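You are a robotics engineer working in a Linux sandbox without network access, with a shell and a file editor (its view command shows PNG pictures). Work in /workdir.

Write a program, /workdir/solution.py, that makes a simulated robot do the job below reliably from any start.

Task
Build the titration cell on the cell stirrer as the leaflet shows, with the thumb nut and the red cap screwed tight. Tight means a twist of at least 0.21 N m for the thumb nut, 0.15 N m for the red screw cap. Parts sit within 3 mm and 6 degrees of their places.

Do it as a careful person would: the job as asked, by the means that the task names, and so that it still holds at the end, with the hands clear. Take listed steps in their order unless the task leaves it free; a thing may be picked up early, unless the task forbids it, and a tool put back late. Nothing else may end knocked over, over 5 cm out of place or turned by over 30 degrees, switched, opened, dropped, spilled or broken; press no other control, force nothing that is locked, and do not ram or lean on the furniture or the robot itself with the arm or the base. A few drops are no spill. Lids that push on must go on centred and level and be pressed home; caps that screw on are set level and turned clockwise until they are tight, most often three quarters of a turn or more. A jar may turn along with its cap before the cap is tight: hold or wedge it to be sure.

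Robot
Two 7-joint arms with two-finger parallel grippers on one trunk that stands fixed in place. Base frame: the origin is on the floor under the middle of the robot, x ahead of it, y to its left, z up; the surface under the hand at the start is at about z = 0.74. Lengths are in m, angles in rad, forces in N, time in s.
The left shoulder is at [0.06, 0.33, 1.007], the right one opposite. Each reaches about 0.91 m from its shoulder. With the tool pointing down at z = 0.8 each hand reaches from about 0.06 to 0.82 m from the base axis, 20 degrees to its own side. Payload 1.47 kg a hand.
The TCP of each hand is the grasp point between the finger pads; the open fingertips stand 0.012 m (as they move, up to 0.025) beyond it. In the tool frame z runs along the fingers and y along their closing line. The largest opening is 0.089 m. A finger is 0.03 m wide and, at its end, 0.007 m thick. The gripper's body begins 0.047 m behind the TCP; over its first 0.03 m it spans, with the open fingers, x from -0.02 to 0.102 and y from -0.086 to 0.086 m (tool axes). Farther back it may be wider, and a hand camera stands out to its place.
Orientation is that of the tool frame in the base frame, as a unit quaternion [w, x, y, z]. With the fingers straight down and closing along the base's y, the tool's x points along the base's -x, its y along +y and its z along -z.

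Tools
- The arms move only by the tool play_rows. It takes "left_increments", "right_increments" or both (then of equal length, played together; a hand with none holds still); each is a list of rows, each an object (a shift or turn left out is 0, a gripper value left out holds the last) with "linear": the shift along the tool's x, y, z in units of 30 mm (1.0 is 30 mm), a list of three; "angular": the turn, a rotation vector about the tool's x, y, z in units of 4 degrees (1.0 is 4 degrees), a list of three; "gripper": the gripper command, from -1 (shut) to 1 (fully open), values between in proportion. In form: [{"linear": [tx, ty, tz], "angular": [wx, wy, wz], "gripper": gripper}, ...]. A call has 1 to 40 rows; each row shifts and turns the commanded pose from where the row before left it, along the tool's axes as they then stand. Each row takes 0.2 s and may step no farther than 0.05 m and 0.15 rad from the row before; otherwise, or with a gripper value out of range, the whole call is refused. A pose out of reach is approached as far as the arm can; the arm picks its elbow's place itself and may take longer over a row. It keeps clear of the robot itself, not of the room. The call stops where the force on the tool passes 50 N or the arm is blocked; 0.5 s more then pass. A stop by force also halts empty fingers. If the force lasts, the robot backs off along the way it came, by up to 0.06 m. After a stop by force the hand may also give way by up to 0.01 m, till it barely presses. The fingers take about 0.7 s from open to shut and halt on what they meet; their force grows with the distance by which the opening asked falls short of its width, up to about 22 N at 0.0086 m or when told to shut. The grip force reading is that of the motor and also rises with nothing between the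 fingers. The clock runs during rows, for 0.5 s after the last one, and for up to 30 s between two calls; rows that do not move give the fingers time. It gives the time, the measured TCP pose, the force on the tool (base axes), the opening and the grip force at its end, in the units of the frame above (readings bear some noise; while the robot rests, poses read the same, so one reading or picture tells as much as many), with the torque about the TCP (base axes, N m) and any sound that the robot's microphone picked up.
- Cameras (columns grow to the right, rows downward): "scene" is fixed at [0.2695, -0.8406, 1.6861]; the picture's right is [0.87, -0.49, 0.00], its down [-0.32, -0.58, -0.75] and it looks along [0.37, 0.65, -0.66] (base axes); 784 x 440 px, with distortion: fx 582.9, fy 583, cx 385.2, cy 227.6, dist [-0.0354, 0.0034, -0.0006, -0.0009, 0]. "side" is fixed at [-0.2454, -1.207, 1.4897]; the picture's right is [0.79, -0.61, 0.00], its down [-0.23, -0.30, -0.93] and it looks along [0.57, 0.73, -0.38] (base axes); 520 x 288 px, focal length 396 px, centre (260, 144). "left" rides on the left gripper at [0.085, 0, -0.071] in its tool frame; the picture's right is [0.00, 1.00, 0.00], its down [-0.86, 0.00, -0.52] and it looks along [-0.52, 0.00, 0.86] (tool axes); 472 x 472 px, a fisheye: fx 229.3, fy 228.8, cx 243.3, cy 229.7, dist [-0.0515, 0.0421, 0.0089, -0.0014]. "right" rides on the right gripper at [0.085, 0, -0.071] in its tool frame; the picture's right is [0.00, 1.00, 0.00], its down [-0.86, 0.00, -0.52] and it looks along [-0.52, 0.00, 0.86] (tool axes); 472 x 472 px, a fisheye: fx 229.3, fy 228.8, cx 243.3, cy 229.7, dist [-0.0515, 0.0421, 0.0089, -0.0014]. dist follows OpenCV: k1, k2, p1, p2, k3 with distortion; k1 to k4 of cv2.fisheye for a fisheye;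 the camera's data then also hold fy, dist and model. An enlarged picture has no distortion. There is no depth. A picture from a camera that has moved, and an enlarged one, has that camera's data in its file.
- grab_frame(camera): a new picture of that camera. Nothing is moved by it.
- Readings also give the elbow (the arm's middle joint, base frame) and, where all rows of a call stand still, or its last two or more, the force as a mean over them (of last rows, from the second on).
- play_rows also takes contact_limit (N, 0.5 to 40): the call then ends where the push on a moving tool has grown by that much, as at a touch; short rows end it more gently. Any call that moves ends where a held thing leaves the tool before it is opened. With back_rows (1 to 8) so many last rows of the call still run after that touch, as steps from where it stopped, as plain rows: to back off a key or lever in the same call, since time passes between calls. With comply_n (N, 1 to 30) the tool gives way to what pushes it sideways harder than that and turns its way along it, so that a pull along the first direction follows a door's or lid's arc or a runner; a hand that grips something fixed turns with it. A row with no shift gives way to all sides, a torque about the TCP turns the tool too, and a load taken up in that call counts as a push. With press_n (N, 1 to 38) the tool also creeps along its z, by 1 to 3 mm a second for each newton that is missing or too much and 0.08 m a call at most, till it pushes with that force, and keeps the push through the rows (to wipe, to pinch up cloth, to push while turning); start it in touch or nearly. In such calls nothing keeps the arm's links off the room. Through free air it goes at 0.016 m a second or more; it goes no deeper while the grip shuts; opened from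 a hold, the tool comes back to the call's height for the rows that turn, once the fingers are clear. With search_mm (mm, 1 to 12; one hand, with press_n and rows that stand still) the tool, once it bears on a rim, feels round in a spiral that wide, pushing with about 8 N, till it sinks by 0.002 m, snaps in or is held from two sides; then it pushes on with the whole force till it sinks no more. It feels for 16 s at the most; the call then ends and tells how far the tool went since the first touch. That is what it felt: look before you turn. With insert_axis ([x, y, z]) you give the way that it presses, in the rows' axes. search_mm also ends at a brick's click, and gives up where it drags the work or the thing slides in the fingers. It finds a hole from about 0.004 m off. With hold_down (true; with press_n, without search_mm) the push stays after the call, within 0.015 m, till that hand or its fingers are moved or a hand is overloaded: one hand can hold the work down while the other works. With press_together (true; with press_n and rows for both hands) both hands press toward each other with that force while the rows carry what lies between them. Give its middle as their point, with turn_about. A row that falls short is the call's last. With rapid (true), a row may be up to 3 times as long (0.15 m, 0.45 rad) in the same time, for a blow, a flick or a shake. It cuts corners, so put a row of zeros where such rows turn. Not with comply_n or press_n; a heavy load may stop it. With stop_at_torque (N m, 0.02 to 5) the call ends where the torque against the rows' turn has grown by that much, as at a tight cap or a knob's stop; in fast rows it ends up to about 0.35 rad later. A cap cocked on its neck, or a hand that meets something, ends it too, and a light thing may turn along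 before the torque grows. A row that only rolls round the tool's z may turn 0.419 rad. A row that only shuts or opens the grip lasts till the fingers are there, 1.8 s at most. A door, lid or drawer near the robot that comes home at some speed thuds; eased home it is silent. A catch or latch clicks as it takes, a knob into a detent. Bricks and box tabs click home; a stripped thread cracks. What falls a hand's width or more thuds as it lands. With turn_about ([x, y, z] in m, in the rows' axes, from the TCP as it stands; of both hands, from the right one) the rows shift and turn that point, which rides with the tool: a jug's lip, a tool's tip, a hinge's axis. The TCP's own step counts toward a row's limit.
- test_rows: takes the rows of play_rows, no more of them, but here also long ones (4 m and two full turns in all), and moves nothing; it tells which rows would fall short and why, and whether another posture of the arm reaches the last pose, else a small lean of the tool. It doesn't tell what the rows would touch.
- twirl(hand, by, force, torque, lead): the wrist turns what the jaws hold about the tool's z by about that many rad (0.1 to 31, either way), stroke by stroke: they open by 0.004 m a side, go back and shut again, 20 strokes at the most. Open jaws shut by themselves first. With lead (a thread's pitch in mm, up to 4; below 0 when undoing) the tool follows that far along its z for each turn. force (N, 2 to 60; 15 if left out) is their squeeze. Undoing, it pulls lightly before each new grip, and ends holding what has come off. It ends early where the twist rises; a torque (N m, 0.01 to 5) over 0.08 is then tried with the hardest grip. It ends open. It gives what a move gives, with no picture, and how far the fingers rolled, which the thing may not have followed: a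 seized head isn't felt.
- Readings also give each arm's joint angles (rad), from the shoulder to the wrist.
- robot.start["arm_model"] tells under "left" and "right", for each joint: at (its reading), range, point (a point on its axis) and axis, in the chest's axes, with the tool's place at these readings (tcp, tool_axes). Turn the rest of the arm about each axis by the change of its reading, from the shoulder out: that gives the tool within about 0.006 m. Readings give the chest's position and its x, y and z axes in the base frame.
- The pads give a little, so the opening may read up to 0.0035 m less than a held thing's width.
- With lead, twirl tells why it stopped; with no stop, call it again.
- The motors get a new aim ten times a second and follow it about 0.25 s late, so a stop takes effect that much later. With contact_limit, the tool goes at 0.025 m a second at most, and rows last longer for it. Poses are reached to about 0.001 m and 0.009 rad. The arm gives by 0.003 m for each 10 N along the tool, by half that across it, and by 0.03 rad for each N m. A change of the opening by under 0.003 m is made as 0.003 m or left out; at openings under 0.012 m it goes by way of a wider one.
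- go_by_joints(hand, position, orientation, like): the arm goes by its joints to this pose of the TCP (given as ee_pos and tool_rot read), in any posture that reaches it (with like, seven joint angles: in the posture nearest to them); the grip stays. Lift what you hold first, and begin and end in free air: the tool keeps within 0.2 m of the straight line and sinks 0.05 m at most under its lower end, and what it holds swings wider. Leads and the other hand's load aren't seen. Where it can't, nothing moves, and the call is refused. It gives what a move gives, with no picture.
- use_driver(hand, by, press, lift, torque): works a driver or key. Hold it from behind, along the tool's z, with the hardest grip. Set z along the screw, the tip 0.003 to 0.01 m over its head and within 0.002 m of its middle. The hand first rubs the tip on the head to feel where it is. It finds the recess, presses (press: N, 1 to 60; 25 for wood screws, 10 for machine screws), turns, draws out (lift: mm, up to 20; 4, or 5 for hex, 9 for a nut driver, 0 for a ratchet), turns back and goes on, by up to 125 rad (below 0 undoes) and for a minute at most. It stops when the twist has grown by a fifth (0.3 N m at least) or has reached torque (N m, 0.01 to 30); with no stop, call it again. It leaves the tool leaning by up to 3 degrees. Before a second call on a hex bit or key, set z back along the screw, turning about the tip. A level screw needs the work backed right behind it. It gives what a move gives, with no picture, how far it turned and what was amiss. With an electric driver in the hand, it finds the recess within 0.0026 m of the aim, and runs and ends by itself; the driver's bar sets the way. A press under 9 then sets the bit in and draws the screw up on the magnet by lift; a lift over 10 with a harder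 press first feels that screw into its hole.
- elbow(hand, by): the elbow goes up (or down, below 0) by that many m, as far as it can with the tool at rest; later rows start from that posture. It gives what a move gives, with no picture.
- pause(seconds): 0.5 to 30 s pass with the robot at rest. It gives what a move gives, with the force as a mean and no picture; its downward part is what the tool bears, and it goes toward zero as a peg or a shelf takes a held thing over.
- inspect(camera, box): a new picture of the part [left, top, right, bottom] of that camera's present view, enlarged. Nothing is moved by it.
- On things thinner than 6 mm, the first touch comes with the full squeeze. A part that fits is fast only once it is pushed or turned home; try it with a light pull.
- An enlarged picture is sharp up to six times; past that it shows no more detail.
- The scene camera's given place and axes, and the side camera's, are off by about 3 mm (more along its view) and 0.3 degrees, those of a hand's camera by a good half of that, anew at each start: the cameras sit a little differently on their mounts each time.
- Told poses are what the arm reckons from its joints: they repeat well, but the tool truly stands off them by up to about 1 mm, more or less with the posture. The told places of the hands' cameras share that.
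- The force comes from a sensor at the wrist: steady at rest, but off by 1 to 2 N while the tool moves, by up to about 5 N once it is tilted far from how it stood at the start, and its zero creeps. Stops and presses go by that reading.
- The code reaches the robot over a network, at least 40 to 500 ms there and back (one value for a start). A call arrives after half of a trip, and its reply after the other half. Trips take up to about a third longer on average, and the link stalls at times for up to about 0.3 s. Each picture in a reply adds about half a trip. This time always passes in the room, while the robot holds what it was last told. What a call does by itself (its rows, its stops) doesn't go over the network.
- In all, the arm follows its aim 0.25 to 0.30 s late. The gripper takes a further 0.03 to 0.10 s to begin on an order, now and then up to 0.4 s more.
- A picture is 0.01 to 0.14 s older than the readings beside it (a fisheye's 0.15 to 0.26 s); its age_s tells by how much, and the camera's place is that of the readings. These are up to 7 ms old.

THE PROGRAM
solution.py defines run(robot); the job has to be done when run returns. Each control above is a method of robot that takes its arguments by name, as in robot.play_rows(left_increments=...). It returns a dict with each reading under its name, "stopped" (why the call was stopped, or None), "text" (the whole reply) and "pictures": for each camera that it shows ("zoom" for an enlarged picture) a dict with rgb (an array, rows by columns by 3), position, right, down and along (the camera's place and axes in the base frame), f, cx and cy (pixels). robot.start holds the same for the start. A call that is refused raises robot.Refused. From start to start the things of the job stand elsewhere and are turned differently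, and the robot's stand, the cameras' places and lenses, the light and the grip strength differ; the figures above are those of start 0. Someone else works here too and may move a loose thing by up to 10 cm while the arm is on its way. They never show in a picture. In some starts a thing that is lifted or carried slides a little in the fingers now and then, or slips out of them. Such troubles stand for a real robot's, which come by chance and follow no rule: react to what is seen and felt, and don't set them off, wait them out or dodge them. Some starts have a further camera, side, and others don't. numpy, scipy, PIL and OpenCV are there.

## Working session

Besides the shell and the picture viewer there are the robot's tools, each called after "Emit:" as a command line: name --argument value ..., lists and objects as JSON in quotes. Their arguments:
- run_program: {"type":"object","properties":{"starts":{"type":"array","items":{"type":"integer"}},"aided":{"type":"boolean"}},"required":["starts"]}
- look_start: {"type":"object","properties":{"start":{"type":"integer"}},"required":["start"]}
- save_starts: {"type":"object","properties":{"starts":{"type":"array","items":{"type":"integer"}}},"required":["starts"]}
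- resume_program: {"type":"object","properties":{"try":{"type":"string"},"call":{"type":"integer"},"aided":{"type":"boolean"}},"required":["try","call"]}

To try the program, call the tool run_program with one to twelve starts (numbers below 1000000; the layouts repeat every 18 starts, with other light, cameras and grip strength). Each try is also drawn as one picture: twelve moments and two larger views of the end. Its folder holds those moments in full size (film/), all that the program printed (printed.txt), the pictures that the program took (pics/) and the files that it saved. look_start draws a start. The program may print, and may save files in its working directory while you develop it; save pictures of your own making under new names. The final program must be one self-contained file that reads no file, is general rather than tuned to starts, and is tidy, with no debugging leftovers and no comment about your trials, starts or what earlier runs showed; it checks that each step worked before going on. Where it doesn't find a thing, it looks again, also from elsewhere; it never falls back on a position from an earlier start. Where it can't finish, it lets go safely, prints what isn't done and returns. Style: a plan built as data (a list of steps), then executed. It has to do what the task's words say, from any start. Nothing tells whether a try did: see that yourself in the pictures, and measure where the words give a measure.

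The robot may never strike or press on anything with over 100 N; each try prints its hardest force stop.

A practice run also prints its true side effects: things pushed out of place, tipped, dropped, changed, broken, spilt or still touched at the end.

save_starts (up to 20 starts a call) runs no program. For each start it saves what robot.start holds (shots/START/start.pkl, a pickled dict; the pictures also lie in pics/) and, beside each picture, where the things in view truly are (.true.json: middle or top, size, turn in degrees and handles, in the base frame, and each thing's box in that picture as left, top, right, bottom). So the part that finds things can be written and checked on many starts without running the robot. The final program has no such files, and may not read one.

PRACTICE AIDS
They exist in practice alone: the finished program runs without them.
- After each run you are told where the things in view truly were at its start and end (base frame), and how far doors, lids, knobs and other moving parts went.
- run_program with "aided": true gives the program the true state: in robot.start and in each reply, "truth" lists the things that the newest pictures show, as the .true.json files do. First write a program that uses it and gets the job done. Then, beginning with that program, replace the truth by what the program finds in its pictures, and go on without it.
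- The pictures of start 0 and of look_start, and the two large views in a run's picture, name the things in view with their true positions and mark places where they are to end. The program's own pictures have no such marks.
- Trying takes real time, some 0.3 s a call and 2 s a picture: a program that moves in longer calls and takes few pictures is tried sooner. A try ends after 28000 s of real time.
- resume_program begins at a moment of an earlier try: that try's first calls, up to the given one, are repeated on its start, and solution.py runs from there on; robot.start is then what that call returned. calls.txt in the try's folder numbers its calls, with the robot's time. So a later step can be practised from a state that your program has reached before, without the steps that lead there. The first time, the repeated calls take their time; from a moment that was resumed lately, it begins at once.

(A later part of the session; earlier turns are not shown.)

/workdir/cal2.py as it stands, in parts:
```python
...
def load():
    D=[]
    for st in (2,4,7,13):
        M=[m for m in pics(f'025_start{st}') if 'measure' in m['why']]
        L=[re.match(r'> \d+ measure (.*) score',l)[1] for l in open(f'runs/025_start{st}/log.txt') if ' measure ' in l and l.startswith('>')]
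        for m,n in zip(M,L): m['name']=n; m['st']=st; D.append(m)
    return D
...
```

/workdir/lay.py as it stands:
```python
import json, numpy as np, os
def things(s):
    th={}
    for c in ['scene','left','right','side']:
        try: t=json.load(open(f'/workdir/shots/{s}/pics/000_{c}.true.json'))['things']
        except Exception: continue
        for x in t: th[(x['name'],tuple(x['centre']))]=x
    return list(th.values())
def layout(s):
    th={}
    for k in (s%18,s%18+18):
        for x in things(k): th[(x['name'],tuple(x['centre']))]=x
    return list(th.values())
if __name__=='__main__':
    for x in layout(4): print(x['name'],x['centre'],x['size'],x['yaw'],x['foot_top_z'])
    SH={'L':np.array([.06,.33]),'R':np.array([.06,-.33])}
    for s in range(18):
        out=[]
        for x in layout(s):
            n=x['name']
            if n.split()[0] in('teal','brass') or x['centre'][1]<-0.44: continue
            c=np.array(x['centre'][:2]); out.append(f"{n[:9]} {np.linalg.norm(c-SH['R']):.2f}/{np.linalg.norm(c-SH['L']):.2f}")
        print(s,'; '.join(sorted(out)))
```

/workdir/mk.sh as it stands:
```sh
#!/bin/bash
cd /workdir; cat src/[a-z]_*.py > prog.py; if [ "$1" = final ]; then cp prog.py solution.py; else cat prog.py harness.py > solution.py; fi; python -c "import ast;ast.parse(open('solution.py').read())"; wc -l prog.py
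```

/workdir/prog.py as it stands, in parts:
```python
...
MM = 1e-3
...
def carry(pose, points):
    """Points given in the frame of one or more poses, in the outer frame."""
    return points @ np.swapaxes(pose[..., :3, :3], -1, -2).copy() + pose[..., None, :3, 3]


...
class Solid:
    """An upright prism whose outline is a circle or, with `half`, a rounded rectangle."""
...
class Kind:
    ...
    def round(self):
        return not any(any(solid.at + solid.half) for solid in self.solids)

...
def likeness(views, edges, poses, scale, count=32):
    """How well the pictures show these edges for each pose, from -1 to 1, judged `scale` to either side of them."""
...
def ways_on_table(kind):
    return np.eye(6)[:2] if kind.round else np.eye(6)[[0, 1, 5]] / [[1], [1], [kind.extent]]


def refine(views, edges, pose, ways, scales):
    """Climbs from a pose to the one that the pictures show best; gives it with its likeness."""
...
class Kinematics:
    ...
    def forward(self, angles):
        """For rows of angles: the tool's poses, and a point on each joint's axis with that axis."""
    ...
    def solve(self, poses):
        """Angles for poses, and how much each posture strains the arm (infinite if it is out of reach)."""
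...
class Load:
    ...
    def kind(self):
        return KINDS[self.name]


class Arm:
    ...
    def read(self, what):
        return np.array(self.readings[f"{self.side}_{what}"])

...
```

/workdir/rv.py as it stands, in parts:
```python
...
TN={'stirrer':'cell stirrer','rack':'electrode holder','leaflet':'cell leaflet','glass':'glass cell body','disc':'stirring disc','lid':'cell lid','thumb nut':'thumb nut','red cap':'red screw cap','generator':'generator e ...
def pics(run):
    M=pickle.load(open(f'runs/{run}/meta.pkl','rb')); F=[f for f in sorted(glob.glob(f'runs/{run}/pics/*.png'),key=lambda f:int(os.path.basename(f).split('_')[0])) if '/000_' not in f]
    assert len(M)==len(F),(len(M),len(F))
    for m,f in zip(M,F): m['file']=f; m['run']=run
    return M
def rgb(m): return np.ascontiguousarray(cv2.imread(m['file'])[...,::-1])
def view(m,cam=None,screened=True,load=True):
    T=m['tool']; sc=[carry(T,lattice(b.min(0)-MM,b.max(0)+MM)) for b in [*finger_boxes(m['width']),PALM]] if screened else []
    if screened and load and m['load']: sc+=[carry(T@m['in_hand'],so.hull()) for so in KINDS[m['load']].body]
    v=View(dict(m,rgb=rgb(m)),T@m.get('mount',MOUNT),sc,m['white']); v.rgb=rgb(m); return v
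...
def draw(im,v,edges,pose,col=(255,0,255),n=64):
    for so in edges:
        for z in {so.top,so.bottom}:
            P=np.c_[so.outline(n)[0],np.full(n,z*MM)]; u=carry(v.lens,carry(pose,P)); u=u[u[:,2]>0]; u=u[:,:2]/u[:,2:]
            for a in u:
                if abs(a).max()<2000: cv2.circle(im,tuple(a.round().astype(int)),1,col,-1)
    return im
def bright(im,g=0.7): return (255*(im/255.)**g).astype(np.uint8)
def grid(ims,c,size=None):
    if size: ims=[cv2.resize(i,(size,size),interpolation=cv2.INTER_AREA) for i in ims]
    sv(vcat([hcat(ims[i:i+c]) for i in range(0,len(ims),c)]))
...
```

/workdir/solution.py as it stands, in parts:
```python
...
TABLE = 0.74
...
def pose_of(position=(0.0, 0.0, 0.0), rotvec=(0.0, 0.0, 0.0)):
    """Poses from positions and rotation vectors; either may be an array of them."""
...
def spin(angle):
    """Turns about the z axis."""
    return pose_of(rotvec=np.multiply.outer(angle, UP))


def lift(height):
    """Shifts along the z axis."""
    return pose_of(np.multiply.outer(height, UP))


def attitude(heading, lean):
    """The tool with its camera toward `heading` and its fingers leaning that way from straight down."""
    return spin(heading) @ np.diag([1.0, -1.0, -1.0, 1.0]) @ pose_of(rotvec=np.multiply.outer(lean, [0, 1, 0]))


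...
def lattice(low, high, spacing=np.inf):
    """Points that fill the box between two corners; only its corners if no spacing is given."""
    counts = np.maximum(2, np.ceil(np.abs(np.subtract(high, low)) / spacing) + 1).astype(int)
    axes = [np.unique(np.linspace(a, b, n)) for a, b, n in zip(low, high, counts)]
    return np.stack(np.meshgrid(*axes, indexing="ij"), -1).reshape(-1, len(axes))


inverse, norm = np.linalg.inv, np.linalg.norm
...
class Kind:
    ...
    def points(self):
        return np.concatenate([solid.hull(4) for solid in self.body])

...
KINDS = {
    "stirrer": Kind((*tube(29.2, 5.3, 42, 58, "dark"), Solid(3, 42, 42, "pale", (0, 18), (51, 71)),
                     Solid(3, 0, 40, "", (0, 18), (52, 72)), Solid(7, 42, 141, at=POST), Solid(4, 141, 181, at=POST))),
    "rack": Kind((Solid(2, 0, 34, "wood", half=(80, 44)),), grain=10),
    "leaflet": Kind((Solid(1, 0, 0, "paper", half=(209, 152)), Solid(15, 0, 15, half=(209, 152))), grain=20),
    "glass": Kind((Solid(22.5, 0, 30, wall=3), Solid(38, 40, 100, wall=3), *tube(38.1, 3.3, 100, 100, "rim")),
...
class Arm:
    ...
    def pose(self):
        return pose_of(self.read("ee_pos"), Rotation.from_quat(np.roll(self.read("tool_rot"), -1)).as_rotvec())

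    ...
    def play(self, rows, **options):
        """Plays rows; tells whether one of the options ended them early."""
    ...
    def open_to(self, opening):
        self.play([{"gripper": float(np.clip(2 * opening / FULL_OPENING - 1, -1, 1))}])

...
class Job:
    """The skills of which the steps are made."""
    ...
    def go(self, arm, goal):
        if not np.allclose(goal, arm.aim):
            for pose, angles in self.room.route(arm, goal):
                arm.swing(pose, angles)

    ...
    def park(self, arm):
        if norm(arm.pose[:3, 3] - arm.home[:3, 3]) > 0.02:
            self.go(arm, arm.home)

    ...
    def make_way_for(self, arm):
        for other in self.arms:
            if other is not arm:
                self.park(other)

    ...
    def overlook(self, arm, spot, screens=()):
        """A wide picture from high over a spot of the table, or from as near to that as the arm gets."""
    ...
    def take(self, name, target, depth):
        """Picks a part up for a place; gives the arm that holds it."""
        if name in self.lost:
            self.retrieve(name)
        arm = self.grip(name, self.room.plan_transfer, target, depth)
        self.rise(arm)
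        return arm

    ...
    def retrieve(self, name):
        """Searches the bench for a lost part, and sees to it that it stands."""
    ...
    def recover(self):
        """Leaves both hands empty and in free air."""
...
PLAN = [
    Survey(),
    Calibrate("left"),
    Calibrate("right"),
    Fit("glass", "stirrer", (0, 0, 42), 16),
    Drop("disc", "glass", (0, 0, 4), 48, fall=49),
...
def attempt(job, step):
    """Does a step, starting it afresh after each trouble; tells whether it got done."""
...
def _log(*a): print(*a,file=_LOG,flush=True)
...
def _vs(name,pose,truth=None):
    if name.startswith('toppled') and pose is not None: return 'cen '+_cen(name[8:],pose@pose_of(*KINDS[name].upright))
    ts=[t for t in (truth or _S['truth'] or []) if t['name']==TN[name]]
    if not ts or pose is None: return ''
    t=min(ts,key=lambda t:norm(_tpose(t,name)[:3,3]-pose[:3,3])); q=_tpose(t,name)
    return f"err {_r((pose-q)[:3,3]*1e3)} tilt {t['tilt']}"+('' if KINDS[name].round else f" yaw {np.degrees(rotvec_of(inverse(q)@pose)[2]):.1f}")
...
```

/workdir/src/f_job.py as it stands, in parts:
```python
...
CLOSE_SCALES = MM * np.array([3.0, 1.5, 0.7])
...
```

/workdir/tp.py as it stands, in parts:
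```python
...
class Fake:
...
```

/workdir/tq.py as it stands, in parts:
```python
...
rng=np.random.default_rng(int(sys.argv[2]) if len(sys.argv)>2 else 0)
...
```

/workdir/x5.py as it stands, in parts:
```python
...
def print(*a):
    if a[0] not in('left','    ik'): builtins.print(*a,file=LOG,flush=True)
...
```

View /workdir/v/a.png

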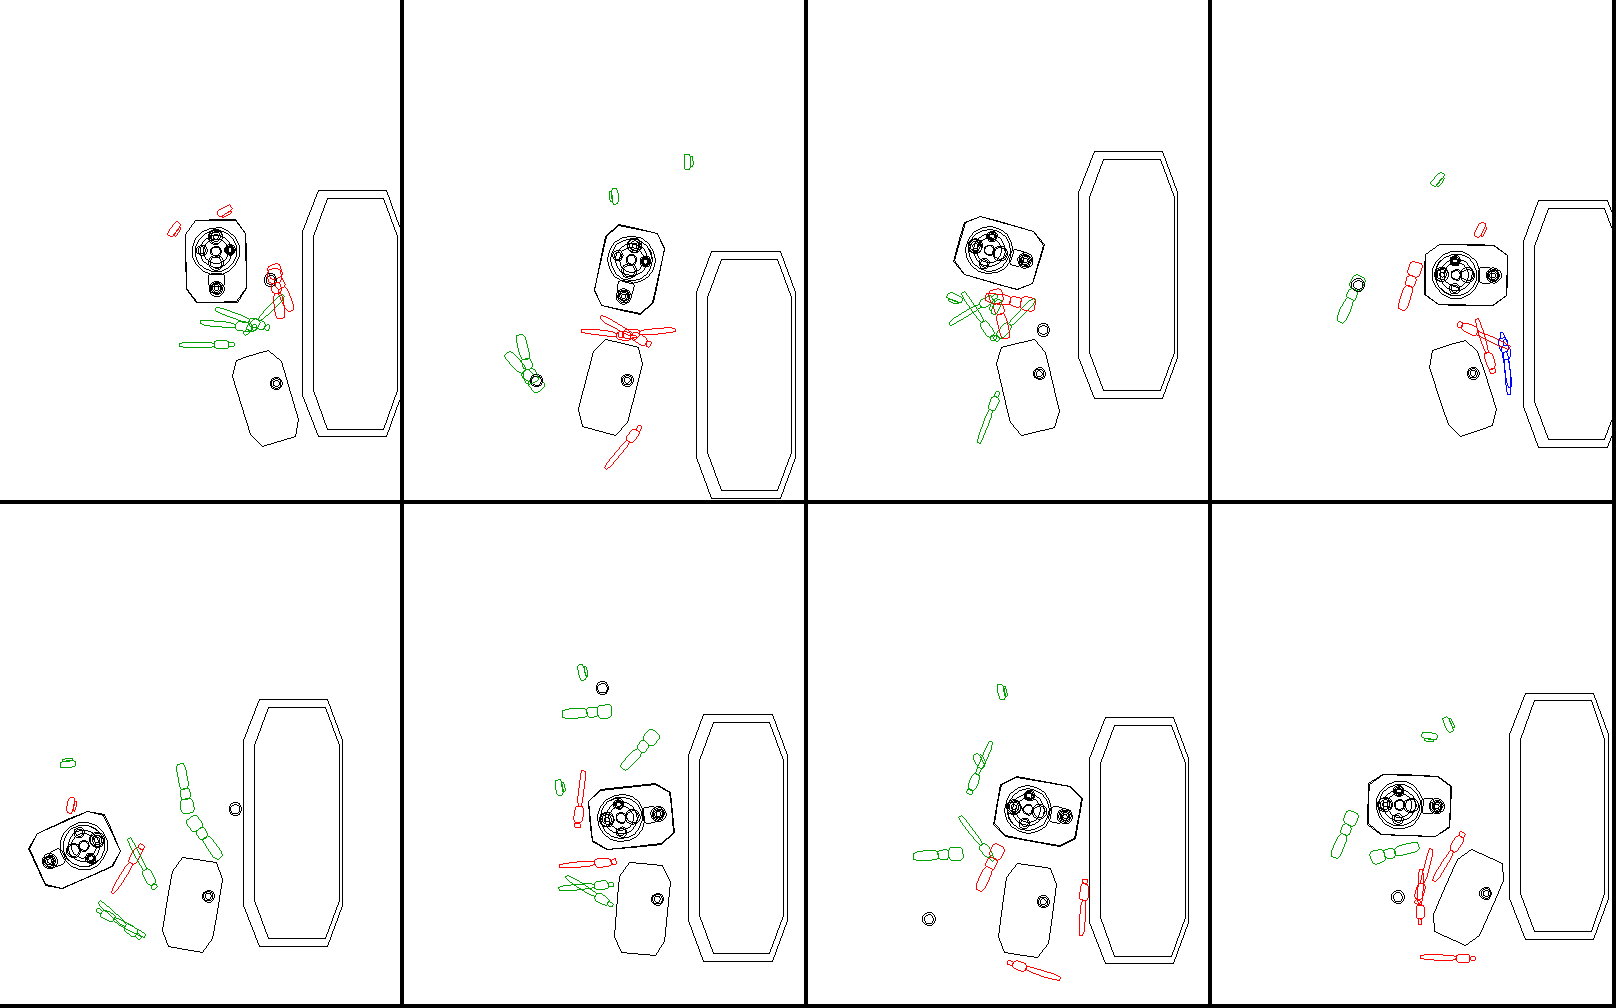

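```bash
cd /workdir
cat > x11.py <<'E'

def _exp(robot):
    job=Job(robot); room=job.room; rng=np.random.default_rng(int(robot.start['right_ee_pos'][0]*1e5))
    for st in PLAN[:3]: attempt(job,st)
    for name in ['gas tube','generator','black electrode','thumb nut','left sleeve']:
      try:
        _S['step']='drop '+name; _log('== drop',name,_S['n'])
        arm=job.take(name,(None,lift(0.1)@job.where[name]),0.0)
        S=lattice((0.42,-0.2),(0.66,0.25),0.02)
        d=np.min([norm(S-p[:2,3],axis=1)-KINDS[n].extent for n,p in job.where.items() if n!='leaflet'],0)
        spot=S[np.argmax(d.clip(max=0.07)+rng.random(len(S))*0.01-0.05*norm(S-arm.pose[:2,3],axis=1))]
        h=rng.uniform(0.10,0.16); heading=np.arctan2(*(spot-arm.kinematics.points[0,:2])[::-1])
        tool=attitude(heading,np.arcsin(arm.aim[2,0])); foot=(tool@arm.load.in_hand)[:3,3]
        v=spin(rng.uniform(0,6.3))[:3,0]*rng.uniform(0.015,0.028)
        job.go(arm,pose_of(np.r_[spot,TABLE+h]-foot-2.5*v)@tool)
        load,arm.load=arm.load,None
        row={'linear':(v@arm.aim[:3,:3]/0.03).tolist()}
        arm.play([row,dict(row,gripper=0.2),row,row]); arm.aim=arm.pose; arm.open_to(0.0); arm.load=load
        for k in range(3):
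            try:
                job.recover()
                if name in job.lost: job.retrieve(name)
                break
            except Trouble as e: _log('!! TROUBLE',e)
        job.recover(); job.make_way_for(arm)
        if name in job.where: job.overlook(arm,job.where[name][:2,3]); _log('> END',name,room.on.get(name),_vs(name,job.where[name]))
        else: _log('> END',name,'lost')
      except Trouble as e: _log('> skip',name,e); job.recover()
    for arm in job.arms: job.park(arm)
_run=_exp
E
./mk.sh; cat x11.py >> solution.py; cat lg.sh
```

```text
1483 prog.py
#!/bin/bash
# lg.sh run [from to]: summary lines, or all lines of a call range
if [ -z "$2" ]; then grep -v '^  ' runs/$1/log.txt | cut -c1-150; else awk -v a=$2 -v b=$3 '{n=($1==">")?$2:$1; if (n+0==n && n!="") cur=n} cur>=a && cur<=b' runs/$1/log.txt | sed -e 's/STOP stopped in row/STOP r/; s/ ([a-z]* hand): the force on the tool changed.*/ touch/; s/; the commanded.*//; s/ j3 [-0-9.]*//' | cut -c1-${4:-200}; fi
```

Emit:
run_program --starts '[2,4,7]' --aided true

```text
start 2: the program ran to its end; ended at 638 s after 358 calls; force stops 0; side effects: none; picture: runs/036_start2/film.png
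truly, at the start (base frame, m): cell stirrer middle [0.597, 0.02, 0.831], turned -106.0 degrees; glass cell body middle [0.441, 0.115, 0.79], turned 175.0 degrees; stirring disc middle [0.523, -0.131, 0.745], turned -29.0 degrees; cell lid middle [0.661, 0.195, 0.76], turned -76.0 degrees; rubber septum middle [0.638, -0.289, 0.774], turned -77.0 degrees; wide joint sleeve middle [0.61, -0.172, 0.772], turned -77.0 degrees; narrow joint sleeve middle [0.619, -0.211, 0.772], turned -77.0 degrees; narrow joint sleeve middle [0.629, -0.25, 0.772], turned -77.0 degrees; generator electrode middle [0.678, -0.12, 0.785], turned 57.0 degrees; orange drying tube middle [0.67, -0.199, 0.793], turned -77.0 degrees; black indicator electrode middle [0.679, -0.238, 0.796], turned -77.0 degrees; gas inlet tube middle [0.688, -0.277, 0.794], turned -77.0 degrees; thumb nut middle [0.547, -0.188, 0.748], turned -61.0 degrees; red screw cap middle [0.382, -0.087, 0.751], turned -180.0 degrees; electrode holder middle [0.649, -0.225, 0.757], turned -77.0 degrees; turntable knob middle [0.5, -0.495, 0.748], turned 90.0 degrees
truly, at the end (base frame, m):

start 4: the program ran to its end; ended at 654 s after 353 calls; force stops 0; side effects: none; picture: runs/036_start4/film.png
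truly, at the start (base frame, m): cell stirrer middle [0.386, -0.149, 0.831], turned 114.0 degrees; glass cell body middle [0.383, 0.099, 0.79], turned 38.0 degrees; stirring disc middle [0.608, 0.143, 0.745], turned 132.0 degrees; cell lid middle [0.469, 0.301, 0.76], turned -99.0 degrees; rubber septum middle [0.565, -0.304, 0.774], turned -99.0 degrees; wide joint sleeve middle [0.582, -0.185, 0.772], turned -99.0 degrees; narrow joint sleeve middle [0.576, -0.225, 0.772], turned -99.0 degrees; narrow joint sleeve middle [0.571, -0.265, 0.772], turned -99.0 degrees; generator electrode middle [0.678, -0.075, 0.785], turned 149.0 degrees; orange drying tube middle [0.628, -0.233, 0.793], turned -99.0 degrees; black indicator electrode middle [0.622, -0.272, 0.796], turned -99.0 degrees; gas inlet tube middle [0.616, -0.312, 0.794], turned -99.0 degrees; thumb nut middle [0.407, -0.036, 0.748], turned 164.0 degrees; red screw cap middle [0.605, 0.025, 0.751], turned -106.0 degrees; electrode holder middle [0.599, -0.249, 0.757], turned -99.0 degrees; turntable knob middle [0.5, -0.495, 0.748], turned 90.0 degrees
truly, at the end (base frame, m): cell stirrer middle [0.386, -0.149, 0.831], turned 114.0 degrees; glass cell body middle [0.383, 0.099, 0.79], turned 38.0 degrees; stirring disc middle [0.608, 0.143, 0.745], turned 132.0 degrees; cell lid middle [0.469, 0.301, 0.76], turned -99.0 degrees; rubber septum middle [0.565, -0.304, 0.774], turned -99.0 degrees; wide joint sleeve middle [0.582, -0.185, 0.772], turned -99.0 degrees; narrow joint sleeve middle [0.4, 0.19, 0.748], turned -115.0 degrees; narrow joint sleeve middle [0.571, -0.265, 0.772], turned -99.0 degrees; generator electrode middle [0.712, -0.046, 0.751], turned 114.0 degrees; orange drying tube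 middle [0.628, -0.233, 0.793], turned -99.0 degrees; black indicator electrode middle [0.586, -0.14, 0.747], turned 69.0 degrees; gas inlet tube middle [0.616, -0.312, 0.794], turned -34.0 degrees; thumb nut middle [0.302, -0.091, 0.748], turned 44.0 degrees; red screw cap middle [0.605, 0.025, 0.751], turned -106.0 degrees

start 7: the program ran to its end; ended at 624 s after 347 calls; force stops 0; side effects: none; picture: runs/036_start7/film.png
truly, at the start (base frame, m): cell stirrer middle [0.609, -0.068, 0.831], turned -92.0 degrees; glass cell body middle [0.418, 0.094, 0.79], turned -56.0 degrees; stirring disc middle [0.639, 0.152, 0.745], turned -39.0 degrees; cell lid middle [0.75, 0.244, 0.76], turned -75.0 degrees; rubber septum middle [0.668, -0.28, 0.774], turned -114.0 degrees; wide joint sleeve middle [0.716, -0.17, 0.772], turned -114.0 degrees; narrow joint sleeve middle [0.7, -0.206, 0.772], turned -114.0 degrees; narrow joint sleeve middle [0.684, -0.243, 0.772], turned -114.0 degrees; generator electrode middle [0.588, -0.235, 0.785], turned -61.0 degrees; orange drying tube middle [0.748, -0.228, 0.793], turned -114.0 degrees; black indicator electrode middle [0.731, -0.264, 0.796], turned -114.0 degrees; gas inlet tube middle [0.715, -0.301, 0.794], turned -114.0 degrees; thumb nut middle [0.693, 0.059, 0.748], turned 168.0 degrees; red screw cap middle [0.476, -0.07, 0.751], turned 26.0 degrees; brass spacer middle [0.54, -0.605, 0.748], turned 90.0 degrees; brass spacer middle [0.54, -0.655, 0.748], turned 90.0 degrees
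truly, at the end (base frame, m): cell stirrer middle [0.609, -0.068, 0.831], turned -92.0 degrees; glass cell body middle [0.418, 0.094, 0.79], turned -56.0 degrees; stirring disc middle [0.639, 0.152, 0.745], turned -39.0 degrees; cell lid middle [0.75, 0.244, 0.76], turned -75.0 degrees; rubber septum middle [0.668, -0.28, 0.774], turned -114.0 degrees; wide joint sleeve middle [0.716, -0.17, 0.772], turned -114.0 degrees; narrow joint sleeve middle [0.458, -0.16, 0.75], turned -142.0 degrees; narrow joint sleeve middle [0.684, -0.243, 0.772], turned -114.0 degrees; generator electrode middle [0.59, -0.236, 0.785], turned 94.0 degrees; orange drying tube middle [0.748, -0.228, 0.793], turned -114.0 degrees; black indicator electrode middle [0.732, -0.264, 0.796], turned -83.0 degrees; gas inlet tube middle [0.473, -0.238, 0.79], turned 9.0 degrees; thumb nut middle [0.579, 0.183, 0.748], turned -15.0 degrees; red screw cap middle [0.476, -0.07, 0.751], turned 26.0 degrees
```

```bash
cd /workdir && for s in 2 4 7; do echo "#### $s"; ./lg.sh 036_start$s | awk '/== drop/{p=1} p' | grep -v "route\|seating\|RECOVERED" | cut -c1-135; done
```

```text
#### 2
== drop gas tube 59
> plan gas tube right cost 0.5 lean 0 head -70 p[0.0, 0.0, 97.0] cpu 0.5
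> 66 measure gas tube score 0.81/0.78 moved [1.6, -0.1] head -70 err [0.8, 0.3, 0.0] tilt 0 
!! LOST gas tube [401.7, -208.4, 990.2] [{'name': 'gas inlet tube', 'centre': [0.398, -0.212, 0.747], 'size': [0.015, 0.015, 0.1], 'yaw
> 78 TRACED lost ['gas tube']
> 101 FALLEN 1.01 toppled gas tube [370.4, -218.9, 740.0]
> plan toppled gas tube left cost 4.7 lean 20 head 0 p[-0.1, 0.0, 30.4] cpu 0.7
> 110 measure toppled gas tube score 0.72/0.80 moved [3.5, -0.5] head -164 cen [1.8, 0.2, -0.4] tilt 87/87 
> 117 hold toppled gas tube was [-23.2, -7.3, 1.3] tilt 0/87 yaw -94.6 fit 0.41 [-23.1, -7.3, 4.3] tilt 0/87 yaw -94.6 head -164 w 14.7
> 121 lower short -0.6 True
> plan toppled gas tube right cost 1.3 lean -35 head 0 p[5.1, 0.0, 31.1] cpu 0.2
> 132 measure toppled gas tube score 0.57/0.72 moved [-3.4, -1.0] head -30 cen [-3.4, 1.8, -0.4] tilt 87/87 
> 141 measure rack score 0.64/0.76 moved [-0.1, 0.6] head 70 err [0.4, 1.2, 0.0] tilt 0 yaw 0.6 | hold err [-0.2, -0.6, -3.3] tilt 1
> 144 lower short -3.1 True
> 146 RETRIEVED gas tube cpu 56.5
> END gas tube rack err [-0.3, 0.9, -0.0] tilt 0
== drop generator 151
> plan generator right cost 0.4 lean 0 head 20 p[0.0, 0.0, 96.9] cpu 0.6
> 158 measure generator score 0.79/0.84 moved [-0.8, -2.1] head 20 err [-0.2, -0.1, 0.0] tilt 0 
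!! LOST generator [425.2, -224.1, 958.0] [{'name': 'generator electrode', 'centre': [0.482, -0.181, 0.785], 'size': [0.024, 0.024, 0.09
> 169 TRACED lost ['generator']
> 192 FALLEN 1.00 generator [482.0, -180.2, 740.0]
> 192 RETRIEVED generator cpu 49.9
> END generator None err [0.0, 0.8, 0.0] tilt 0
== drop black electrode 195
> plan black electrode right cost 0.5 lean 0 head -70 p[0.0, 0.0, 99.0] cpu 0.5
> 202 measure black electrode score 0.67/0.64 moved [-0.1, -0.7] head -70 err [0.2, 0.1, 0.0] tilt 0 
!! LOST black electrode [442.8, -31.1, 994.3] [{'name': 'black indicator electrode', 'centre': [0.448, -0.035, 0.747], 'size': [0.015, 
> 214 TRACED lost ['black electrode']
> 237 FALLEN 0.81 toppled black electrode [466.7, -54.2, 740.0]
> plan toppled black electrode left cost 2.0 lean -15 head 0 p[2.3, 0.0, 29.8] cpu 0.2
> 245 measure toppled black electrode score 0.59/0.74 moved [-1.9, 0.9] head -49 cen [-1.6, 2.8, -0.1] tilt 87/87 
> 255 measure rack score 0.37/0.56 moved [1.3, -0.0] head -10 err [1.5, 0.4, 0.0] tilt 0 yaw -0.7 | hold err [0.9, 0.1, -2.4] tilt 0
> 260 lower short -2.2 True
> 262 RETRIEVED black electrode cpu 55.0
> END black electrode rack err [-0.7, -0.5, -0.0] tilt 0
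== drop thumb nut 269
> plan thumb nut right cost 0.6 lean 0 head 20 p[0.0, 0.0, 27.3] cpu 0.8
> 276 measure thumb nut score 0.73/0.86 moved [-0.8, -2.6] head 20 err [-0.1, 0.6, 0.0] tilt 0 
!! LOST thumb nut [437.5, -59.3, 901.5] []
> 287 TRACED lost ['thumb nut']
> 310 FALLEN 1.04 thumb nut [502.9, -157.2, 740.0]
> 310 RETRIEVED thumb nut cpu 21.4
> END thumb nut None 
== drop left sleeve 313
> plan left sleeve right cost 1.2 lean 0 head -50 p[0.0, 0.0, 38.2] cpu 0.7
> 316 search disc 0.80 moved [60.0, -15.0] cpu 0.0 
> plan left sleeve right cost 1.2 lean 0 head -50 p[0.0, 0.0, 38.2] cpu 0.7
> 320 measure left sleeve score 0.89/0.89 moved [-0.8, -1.1] head -51  
!! LOST left sleeve [380.7, -8.7, 883.4] []
> 331 TRACED lost ['left sleeve']
> 354 FALLEN 0.87 left sleeve [675.9, 46.5, 740.0]
> 354 RETRIEVED left sleeve cpu 1.2
> END left sleeve None 
#### 4
== drop gas tube 59
> plan gas tube right cost 0.5 lean 0 head 80 p[0.0, 0.0, 97.0] cpu 0.6
> 66 measure gas tube score 0.75/0.74 moved [-1.0, 2.1] head 80 err [0.0, 0.3, 0.0] tilt 0 
!! LOST gas tube [536.9, -77.1, 937.6] [{'name': 'gas inlet tube', 'centre': [0.52, -0.081, 0.747], 'size': [0.015, 0.015, 0.1], 'yaw':
> 78 TRACED lost ['gas tube']
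> 101 FALLEN 1.06 toppled gas tube [502.4, -102.5, 740.0]
> plan toppled gas tube left cost 3.1 lean -25 head 0 p[3.8, 0.0, 30.9] cpu 0.2
> 109 measure toppled gas tube score 0.56/0.72 moved [2.4, 2.7] head -127 cen [1.3, 2.5, -0.4] tilt 87/87 
> 117 measure rack score 0.59/0.76 moved [-0.8, 0.3] head -20 err [-0.1, 0.9, 0.0] tilt 0 yaw 0.1 | hold err [-0.6, -0.2, -4.0] tilt 0
> 120 lower short -3.8 True
> 122 RETRIEVED gas tube cpu 56.3
> END gas tube rack err [-0.3, 0.6, 0.0] tilt 0
== drop generator 129
> plan generator right cost 0.5 lean 5 head 20 p[-2.0, -0.7, 98.2] cpu 0.6
> 136 measure generator score 0.82/0.85 moved [1.5, 0.9] head 20 err [-0.0, -0.6, 0.0] tilt 0 
!! LOST generator [653.0, -122.7, 988.2] [{'name': 'generator electrode', 'centre': [0.664, -0.063, 0.785], 'size': [0.024, 0.024, 0.09
> 147 TRACED lost ['generator']
> 170 FALLEN 1.06 generator [663.8, -62.5, 740.0]
> 170 RETRIEVED generator cpu 50.2
> END generator None err [-0.2, 0.5, 0.0] tilt 0
== drop black electrode 173
> plan black electrode right cost 0.5 lean 0 head 80 p[0.0, 0.0, 99.0] cpu 0.6
> 180 measure black electrode score 0.68/0.70 moved [0.6, -0.5] head 80 err [0.1, -0.3, 0.0] tilt 0 
!! LOST black electrode [591.8, -63.2, 957.4] [{'name': 'black indicator electrode', 'centre': [0.586, -0.14, 0.747], 'size': [0.015, 0
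> 192 TRACED lost ['black electrode']
> 215 FALLEN 0.74 toppled black electrode [610.5, -153.7, 740.0]
! plan_transfer Trouble: no grasp takes the toppled black electrode to its place
! retrieve Trouble: no grasp takes the toppled black electrode to its place
!! TROUBLE no grasp takes the toppled black electrode to its place
> 237 FALLEN 0.75 toppled black electrode [610.4, -153.3, 740.0]
! plan_transfer Trouble: no grasp takes the toppled black electrode to its place
! retrieve Trouble: no grasp takes the toppled black electrode to its place
!! TROUBLE no grasp takes the toppled black electrode to its place
> 259 FALLEN 0.73 toppled black electrode [610.8, -152.9, 740.0]
! plan_transfer Trouble: no grasp takes the toppled black electrode to its place
! retrieve Trouble: no grasp takes the toppled black electrode to its place
!! TROUBLE no grasp takes the toppled black electrode to its place
> END black electrode lost
== drop thumb nut 259
> plan thumb nut left cost 0.6 lean 0 head -50 p[0.0, 0.0, 27.3] cpu 1.1
> 267 measure thumb nut score 0.78/0.91 moved [0.4, 1.4] head -50 err [0.2, 0.9, 0.0] tilt 0 
!! LOST thumb nut [499.4, -25.2, 919.6] [{'name': 'thumb nut', 'centre': [0.302, -0.091, 0.748], 'size': [0.028, 0.027, 0.016], 'yaw': 
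> 278 TRACED lost ['black electrode', 'thumb nut']
> 300 FALLEN 1.02 thumb nut [302.3, -90.1, 740.0]
> 300 RETRIEVED thumb nut cpu 22.2
> END thumb nut None err [0.3, 0.9, 0.0] tilt 0
== drop left sleeve 305
> plan left sleeve right cost 1.2 lean 0 head 50 p[0.0, 0.0, 38.2] cpu 0.7
> 311 search generator 0.42 moved [51.0, -7.0] cpu 0.0 err [3.0, -23.7, 9.0] tilt 87
> 315 measure left sleeve score 0.88/0.92 moved [-0.9, -0.5] head 50 err [-0.1, -0.3, 0.0] tilt 0 
!! LOST left sleeve [547.8, 0.6, 930.8] [{'name': 'narrow joint sleeve', 'centre': [0.4, 0.19, 0.748], 'size': [0.019, 0.018, 0.021], '
> 326 TRACED lost ['black electrode', 'left sleeve']
> 349 FALLEN 0.77 left sleeve [718.3, -40.6, 740.0]
> 349 RETRIEVED left sleeve cpu 1.1
> END left sleeve None err [147.3, 224.4, -22.0] tilt 0
#### 7
== drop gas tube 61
> plan gas tube right cost 0.7 lean 0 head 60 p[0.0, 0.0, 97.0] cpu 0.5
> 68 measure gas tube score 0.71/0.70 moved [0.9, -0.1] head 60 err [0.6, -0.1, 0.0] tilt 0 
!! LOST gas tube [494.6, -208.0, 993.3] [{'name': 'gas inlet tube', 'centre': [0.498, -0.218, 0.747], 'size': [0.015, 0.015, 0.1], 'yaw
> 79 TRACED lost ['gas tube']
> 102 FALLEN 1.03 toppled gas tube [523.3, -226.7, 740.0]
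> plan toppled gas tube right cost 4.5 lean -5 head 0 p[0.8, 0.0, 27.8] cpu 0.2
> 109 measure toppled gas tube score 0.65/0.80 moved [-3.4, 0.8] head -19 cen [-3.5, 1.2, -0.4] tilt 87/87 
> 121 lower short -3.2 True
> 123 RETRIEVED gas tube cpu 55.6
> END gas tube lost
== drop generator 125
> plan generator right cost 0.3 lean 0 head 10 p[0.0, 0.0, 96.9] cpu 0.6
> 132 measure generator score 0.84/0.88 moved [-0.8, -0.9] head 10 err [0.5, 0.1, 0.0] tilt 0 
!! LOST generator [507.9, -182.9, 979.3] [{'name': 'generator electrode', 'centre': [0.477, -0.183, 0.751], 'size': [0.024, 0.024, 0.09
> 143 TRACED lost ['gas tube', 'generator']
> 166 FALLEN 0.79 toppled generator [503.4, -164.5, 740.0]
> plan toppled generator left cost 2.2 lean -15 head 0 p[2.3, 0.0, 29.7] cpu 0.2
> 174 measure toppled generator score 0.28/0.45 moved [-2.1, -2.6] head 36 cen [-0.4, -4.8, -0.2] tilt 87/87 
> 182 lower short -3.0 True
> 184 RETRIEVED generator cpu 52.8
> END generator None err [-1.4, 0.4, 0.0] tilt 0
== drop black electrode 190
> plan black electrode right cost 0.8 lean 5 head 60 p[-1.1, -1.9, 100.3] cpu 0.4
> 197 measure black electrode score 0.62/0.62 moved [-0.0, 0.3] head 60 err [0.5, -0.1, 0.0] tilt 0 
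!! LOST black electrode [467.0, -162.1, 944.0] [{'name': 'black indicator electrode', 'centre': [0.461, -0.156, 0.747], 'size': [0.015,
> 208 TRACED lost ['gas tube', 'black electrode']
> 231 FALLEN 0.83 toppled black electrode [489.2, -152.5, 740.0]
> plan toppled black electrode right cost 2.4 lean -25 head 0 p[3.8, 0.0, 30.9] cpu 0.1
> 238 measure toppled black electrode score 0.59/0.68 moved [-3.8, -1.2] head 5 cen [-3.4, -0.8, -0.1] tilt 87/87 
> 247 measure rack score 0.58/0.71 moved [0.1, 0.7] head 59 err [-0.2, 0.3, 0.0] tilt 0 yaw -179.8 | hold err [-0.3, -0.1, -3.2] tilt 0
> 250 lower short -3.4 True
> 252 RETRIEVED black electrode cpu 54.7
> END black electrode rack err [-0.6, 0.5, 0.0] tilt 0
== drop thumb nut 257
> plan thumb nut left cost 0.8 lean 5 head -20 p[-2.0, 0.7, 28.6] cpu 0.5
> 265 measure thumb nut score 0.76/0.86 moved [-1.2, -0.5] head -20 err [0.4, -0.0, 0.0] tilt 0 
!! LOST thumb nut [534.5, 135.6, 881.2] [{'name': 'thumb nut', 'centre': [0.579, 0.183, 0.748], 'size': [0.028, 0.027, 0.016], 'yaw': -
> 276 TRACED lost ['gas tube', 'thumb nut']
> 298 FALLEN 1.09 thumb nut [578.9, 184.6, 740.0]
> 298 RETRIEVED thumb nut cpu 21.6
> END thumb nut None err [-0.1, 1.6, 0.0] tilt 0
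== drop left sleeve 301
> plan left sleeve right cost 1.2 lean 0 head 50 p[0.0, 0.0, 38.2] cpu 0.5
> 309 measure left sleeve score 0.89/0.93 moved [-0.1, -0.5] head 50 err [0.0, -0.4, 0.0] tilt 0 
!! LOST left sleeve [402.1, -159.8, 893.2] [{'name': 'narrow joint sleeve', 'centre': [0.458, -0.16, 0.75], 'size': [0.019, 0.018, 0.02
> 320 TRACED lost ['gas tube', 'left sleeve']
> 343 FALLEN 0.91 left sleeve [458.3, -159.8, 740.0]
> 343 RETRIEVED left sleeve cpu 1.2
> END left sleeve None err [0.3, 0.2, 0.0] tilt 0
```

```bash
cd /workdir && ./lg.sh 036_start7 109 123 170; grep "LOST left" runs/036_start4/log.txt; cat > s6.py <<'E'
from rv import *
import inspect
TN.update({'toppled '+k:v for k,v in list(TN.items())})
def mk(kind,slope,shades,share):
    band=max(kind.solids,key=lambda s:s.radius); middle=(band.bottom+band.top)/2
    return [Solid(1,band.radius-share*s.radius,band.radius+share*s.radius,sh,((s.bottom+s.top)/2-middle,0),((s.top-s.bottom)/2-1,s.radius-1)) for s,sh in zip(kind.solids,shades) if sh]
SH={"black electrode":("", "dark", "yellow"),"gas tube":("pale","purple",""),"generator":("","pale","green")}
for r in ['036_start2','036_start4','036_start7']:
    for m in pics(r):
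        T=[n for n in m.get('where',{}) if n.startswith('toppled') and n[8:]==m['step'][5:]]
        if T and 'measure' in m['why'] and m['truth']:
            n=T[0]; v=view(m); t=[t for t in m['truth'] if t['name']==TN[n]][0]; out=[]
            for share in (0.4,0.7,1.0):
                e=mk(KINDS[n[8:]],3,SH[n[8:]],share)
                p,s=refine([v],e,m['where'][n],ways_on_table(KINDS[n]),CLOSE_SCALES)
                c=carry(p@pose_of(*KINDS[n].upright),np.array([[0,0,KINDS[n[8:]].height/2]]))[0]
                out.append(f"{((c-t['centre'])@p[:3,:3]*1e3)[:2].round(1)} {s:.2f}/{likeness([v],e,p[None],2*MM)[0]:.2f}")
            print(r[-1],m['n'],n,*out,sep=' | ')
E
python s6.py
```

```text
> 109 measure toppled gas tube score 0.65/0.80 moved [-3.4, 0.8] head -19 cen [-3.5, 1.2, -0.4] tilt 87/87 
  110 t191 r play1  p[520.2, -226.2, 886.8] d[-0.4, -0.1, 0.5] F[0.0, 0.6, 0.1] T[-0.09, -0.01, 0.01] w24.8/0  
  111 t196 r play21 {'conta': 6.0} p[519.7, -226.2, 785.7] d[-0.9, -0.1, -0.1] F[-0.2, 0.8, 0.4] T[-0.12, -0.05, 0.01] w24.8/0  
  112 t198 r play7 {'conta': 6.0} p[519.8, -226.3, 767.4] d[-0.8, -0.2, -0.4] F[-0.1, 0.7, 0.3] T[-0.1, -0.03, 0.02] w24.8/0  
  113 t199 r play1 {'grip': 0.0} p[519.7, -226.4, 767.2] d[-0.9, -0.3, -0.6] F[-0.1, 0.7, 0.3] T[-0.1, -0.04, 0.02] w14.9/28  
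  114 t202 r play5  p[519.9, -226.5, 802.2] d[-0.7, -0.4, -0.6] F[0.1, 0.8, 0.1] T[-0.12, -0.01, 0.01] w14.9/28  
> seating lean 82 head 61 p[706.2, -317.8, 822.0] cost 3.9
  115 t203 r go_b  p[520.0, -226.1, 952.6] d F[-0.1, 1.0, 0.0] T[-0.16, -0.03, 0.02] w14.9/28  
  REFUSED go_by_joints it found no way there; nothing moved
  117 t204 r play2  p[519.7, -226.5, 962.8] d[-0.2, 0.0, 0.6] F[0.2, 0.4, -0.2] T[-0.07, 0.01, 0.01] w14.9/28  
> seating lean 82 head 131 p[486.0, -254.7, 818.0] cost 7.8
  118 t210 r go_b  p[485.7, -254.6, 1012.8] d F[0.0, -0.9, -2.1] T[0.23, 0.17, -0.09] w14.9/28  
  119 t218 r play38 {'conta': 5.0} p[486.1, -253.4, 828.5] d[0.1, 1.3, 0.5] F[-0.2, -0.9, -1.5] T[0.18, 0.11, -0.11] w14.9/28  
  120 t220 r play7 {'conta': 5.0} p[486.2, -253.4, 814.8] d[0.2, 1.3, 4.8] F[-0.6, -0.8, -0.8] T[0.17, 0.12, -0.14] w14.9/28 STOP r 7 touch
  121 t221 r play1  p[485.3, -253.1, 814.7] d[-0.9, 0.3, -0.7] F[-0.3, -1.0, -1.0] T[0.16, 0.12, -0.11] w14.9/28  
> 121 lower short -3.2 True
  122 t222 r play1 {'grip': 20.0} p[485.4, -253.1, 814.7] d[0.1, 0.0, 0.0] F[-0.3, -0.9, -1.2] T[0.16, 0.11, -0.11] w19.6/0  
  123 t227 r play25  p[485.2, -253.6, 1009.6] d[-0.1, -0.5, -0.1] F[-0.3, -1.0, -1.7] T[0.21, 0.16, -0.13] w19.6/0  
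> 123 RETRIEVED gas tube cpu 55.6
!! LOST left sleeve [547.8, 0.6, 930.8] [{'name': 'narrow joint sleeve', 'centre': [0.4, 0.19, 0.748], 'size': [0.019, 0.018, 0.021], 'yaw': -115.0, 'tilt': 74, 'foot_top_z': [0.734, 0.763]}, {'name': 'narrow joint sleeve', 'centre': [0.571, -0.265, 0.772], 'size': [0.019, 0.018, 0.021], 'yaw': -99.0, 'tilt': 0, 'foot_top_z': [0.762, 0.783]}]
2 | 110 | toppled gas tube | [-1.8  0.3] 0.72/0.80 | [-1.9  0.3] 0.66/0.80 | [-0.8  0.2] 0.62/0.78
2 | 132 | toppled gas tube | [-3.8 -0.1] 0.57/0.72 | [-1.4 -0.1] 0.55/0.63 | [ 0.2 -0. ] 0.53/0.59
2 | 245 | toppled black electrode | [-3.2  0.6] 0.59/0.74 | [-2.8  0.7] 0.56/0.77 | [-1.   0.6] 0.56/0.74
4 | 109 | toppled gas tube | [-2.8 -0.5] 0.56/0.72 | [-0.8 -0.5] 0.55/0.63 | [-7.  -0.6] 0.51/0.60
7 | 109 | toppled gas tube | [-3.7 -0. ] 0.65/0.80 | [-4.7 -0. ] 0.60/0.70 | [-0.4  0.1] 0.57/0.64
7 | 174 | toppled generator | [-3.4 -3.4] 0.28/0.45 | [-1.1 -3.8] 0.35/0.47 | [-2.6 -3.6] 0.30/0.44
7 | 238 | toppled black electrode | [-3.4 -0.4] 0.59/0.68 | [-2.6 -0.3] 0.50/0.74 | [-0.8 -0.5] 0.54/0.69
```

```bash
cd /workdir && cat > s7.py <<'E'
from rv import *
ims=[]
for r,n in (('036_start7',174),('036_start7',238),('036_start4',109),('036_start2',132)):
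    m=[m for m in pics(r) if m['n']==n][0]; v=view(m); T=[n for n in m['where'] if n.startswith('toppled') and n[8:]==m['step'][5:]][0]
    p,s=refine([v],KINDS[T].edges,m['where'][T],ways_on_table(KINDS[T]),CLOSE_SCALES)
    ims.append(draw(bright(rgb(m)),v,KINDS[T].edges,p))
grid(ims,4,400)
src=open('tp.py').read().split("if __name__")[0]; exec(src)
job=Job(Fake(7)); arm=job.arms[1]
a=pose_of((0.520,-0.226,0.9526))@attitude(np.radians(-19),np.radians(-5))
for z in (0.93,0.98):
    b=pose_of((0.706,-0.318,z))@attitude(np.radians(61),np.radians(82))
    q,s=arm.kinematics.solve(np.array([a,b])); print(q.round(2),s)
    t=arm.kinematics.forward(np.linspace(*q,12))[0][:,:3,3]; print(((t-np.linspace(t[0],t[-1],12))*1e3).round(0).T)
E
python s7.py; grep -l REFUSED runs/03*/log.txt runs/02[89]*/log.txt
```

```text
[[ 0.2   0.08  0.    1.98  0.05  1.16  0.51]
 [-0.34  0.65  0.    1.72  1.59  1.35 -2.36]] [0.0513215  1.05291256]
[[  0. -15. -26. -34. -38. -38. -36. -30. -23. -15.  -7.   0.]
 [  0.  14.  27.  40.  51.  60.  64.  64.  57.  45.  26.   0.]
 [  0. -11. -20. -25. -27. -27. -25. -21. -16. -10.  -5.   0.]]
[[ 0.2   0.08  0.    1.98  0.05  1.16  0.51]
 [-0.34  0.55  0.    1.73  1.58  1.35 -2.27]] [0.0513215  0.39571668]
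[[  0. -14. -25. -33. -36. -37. -34. -29. -22. -14.  -6.   0.]
 [  0.  13.  27.  39.  50.  58.  62.  62.  56.  44.  25.   0.]
 [  0. -12. -21. -27. -30. -31. -29. -25. -20. -13.  -7.   0.]]
runs/036_start7/log.txt
```

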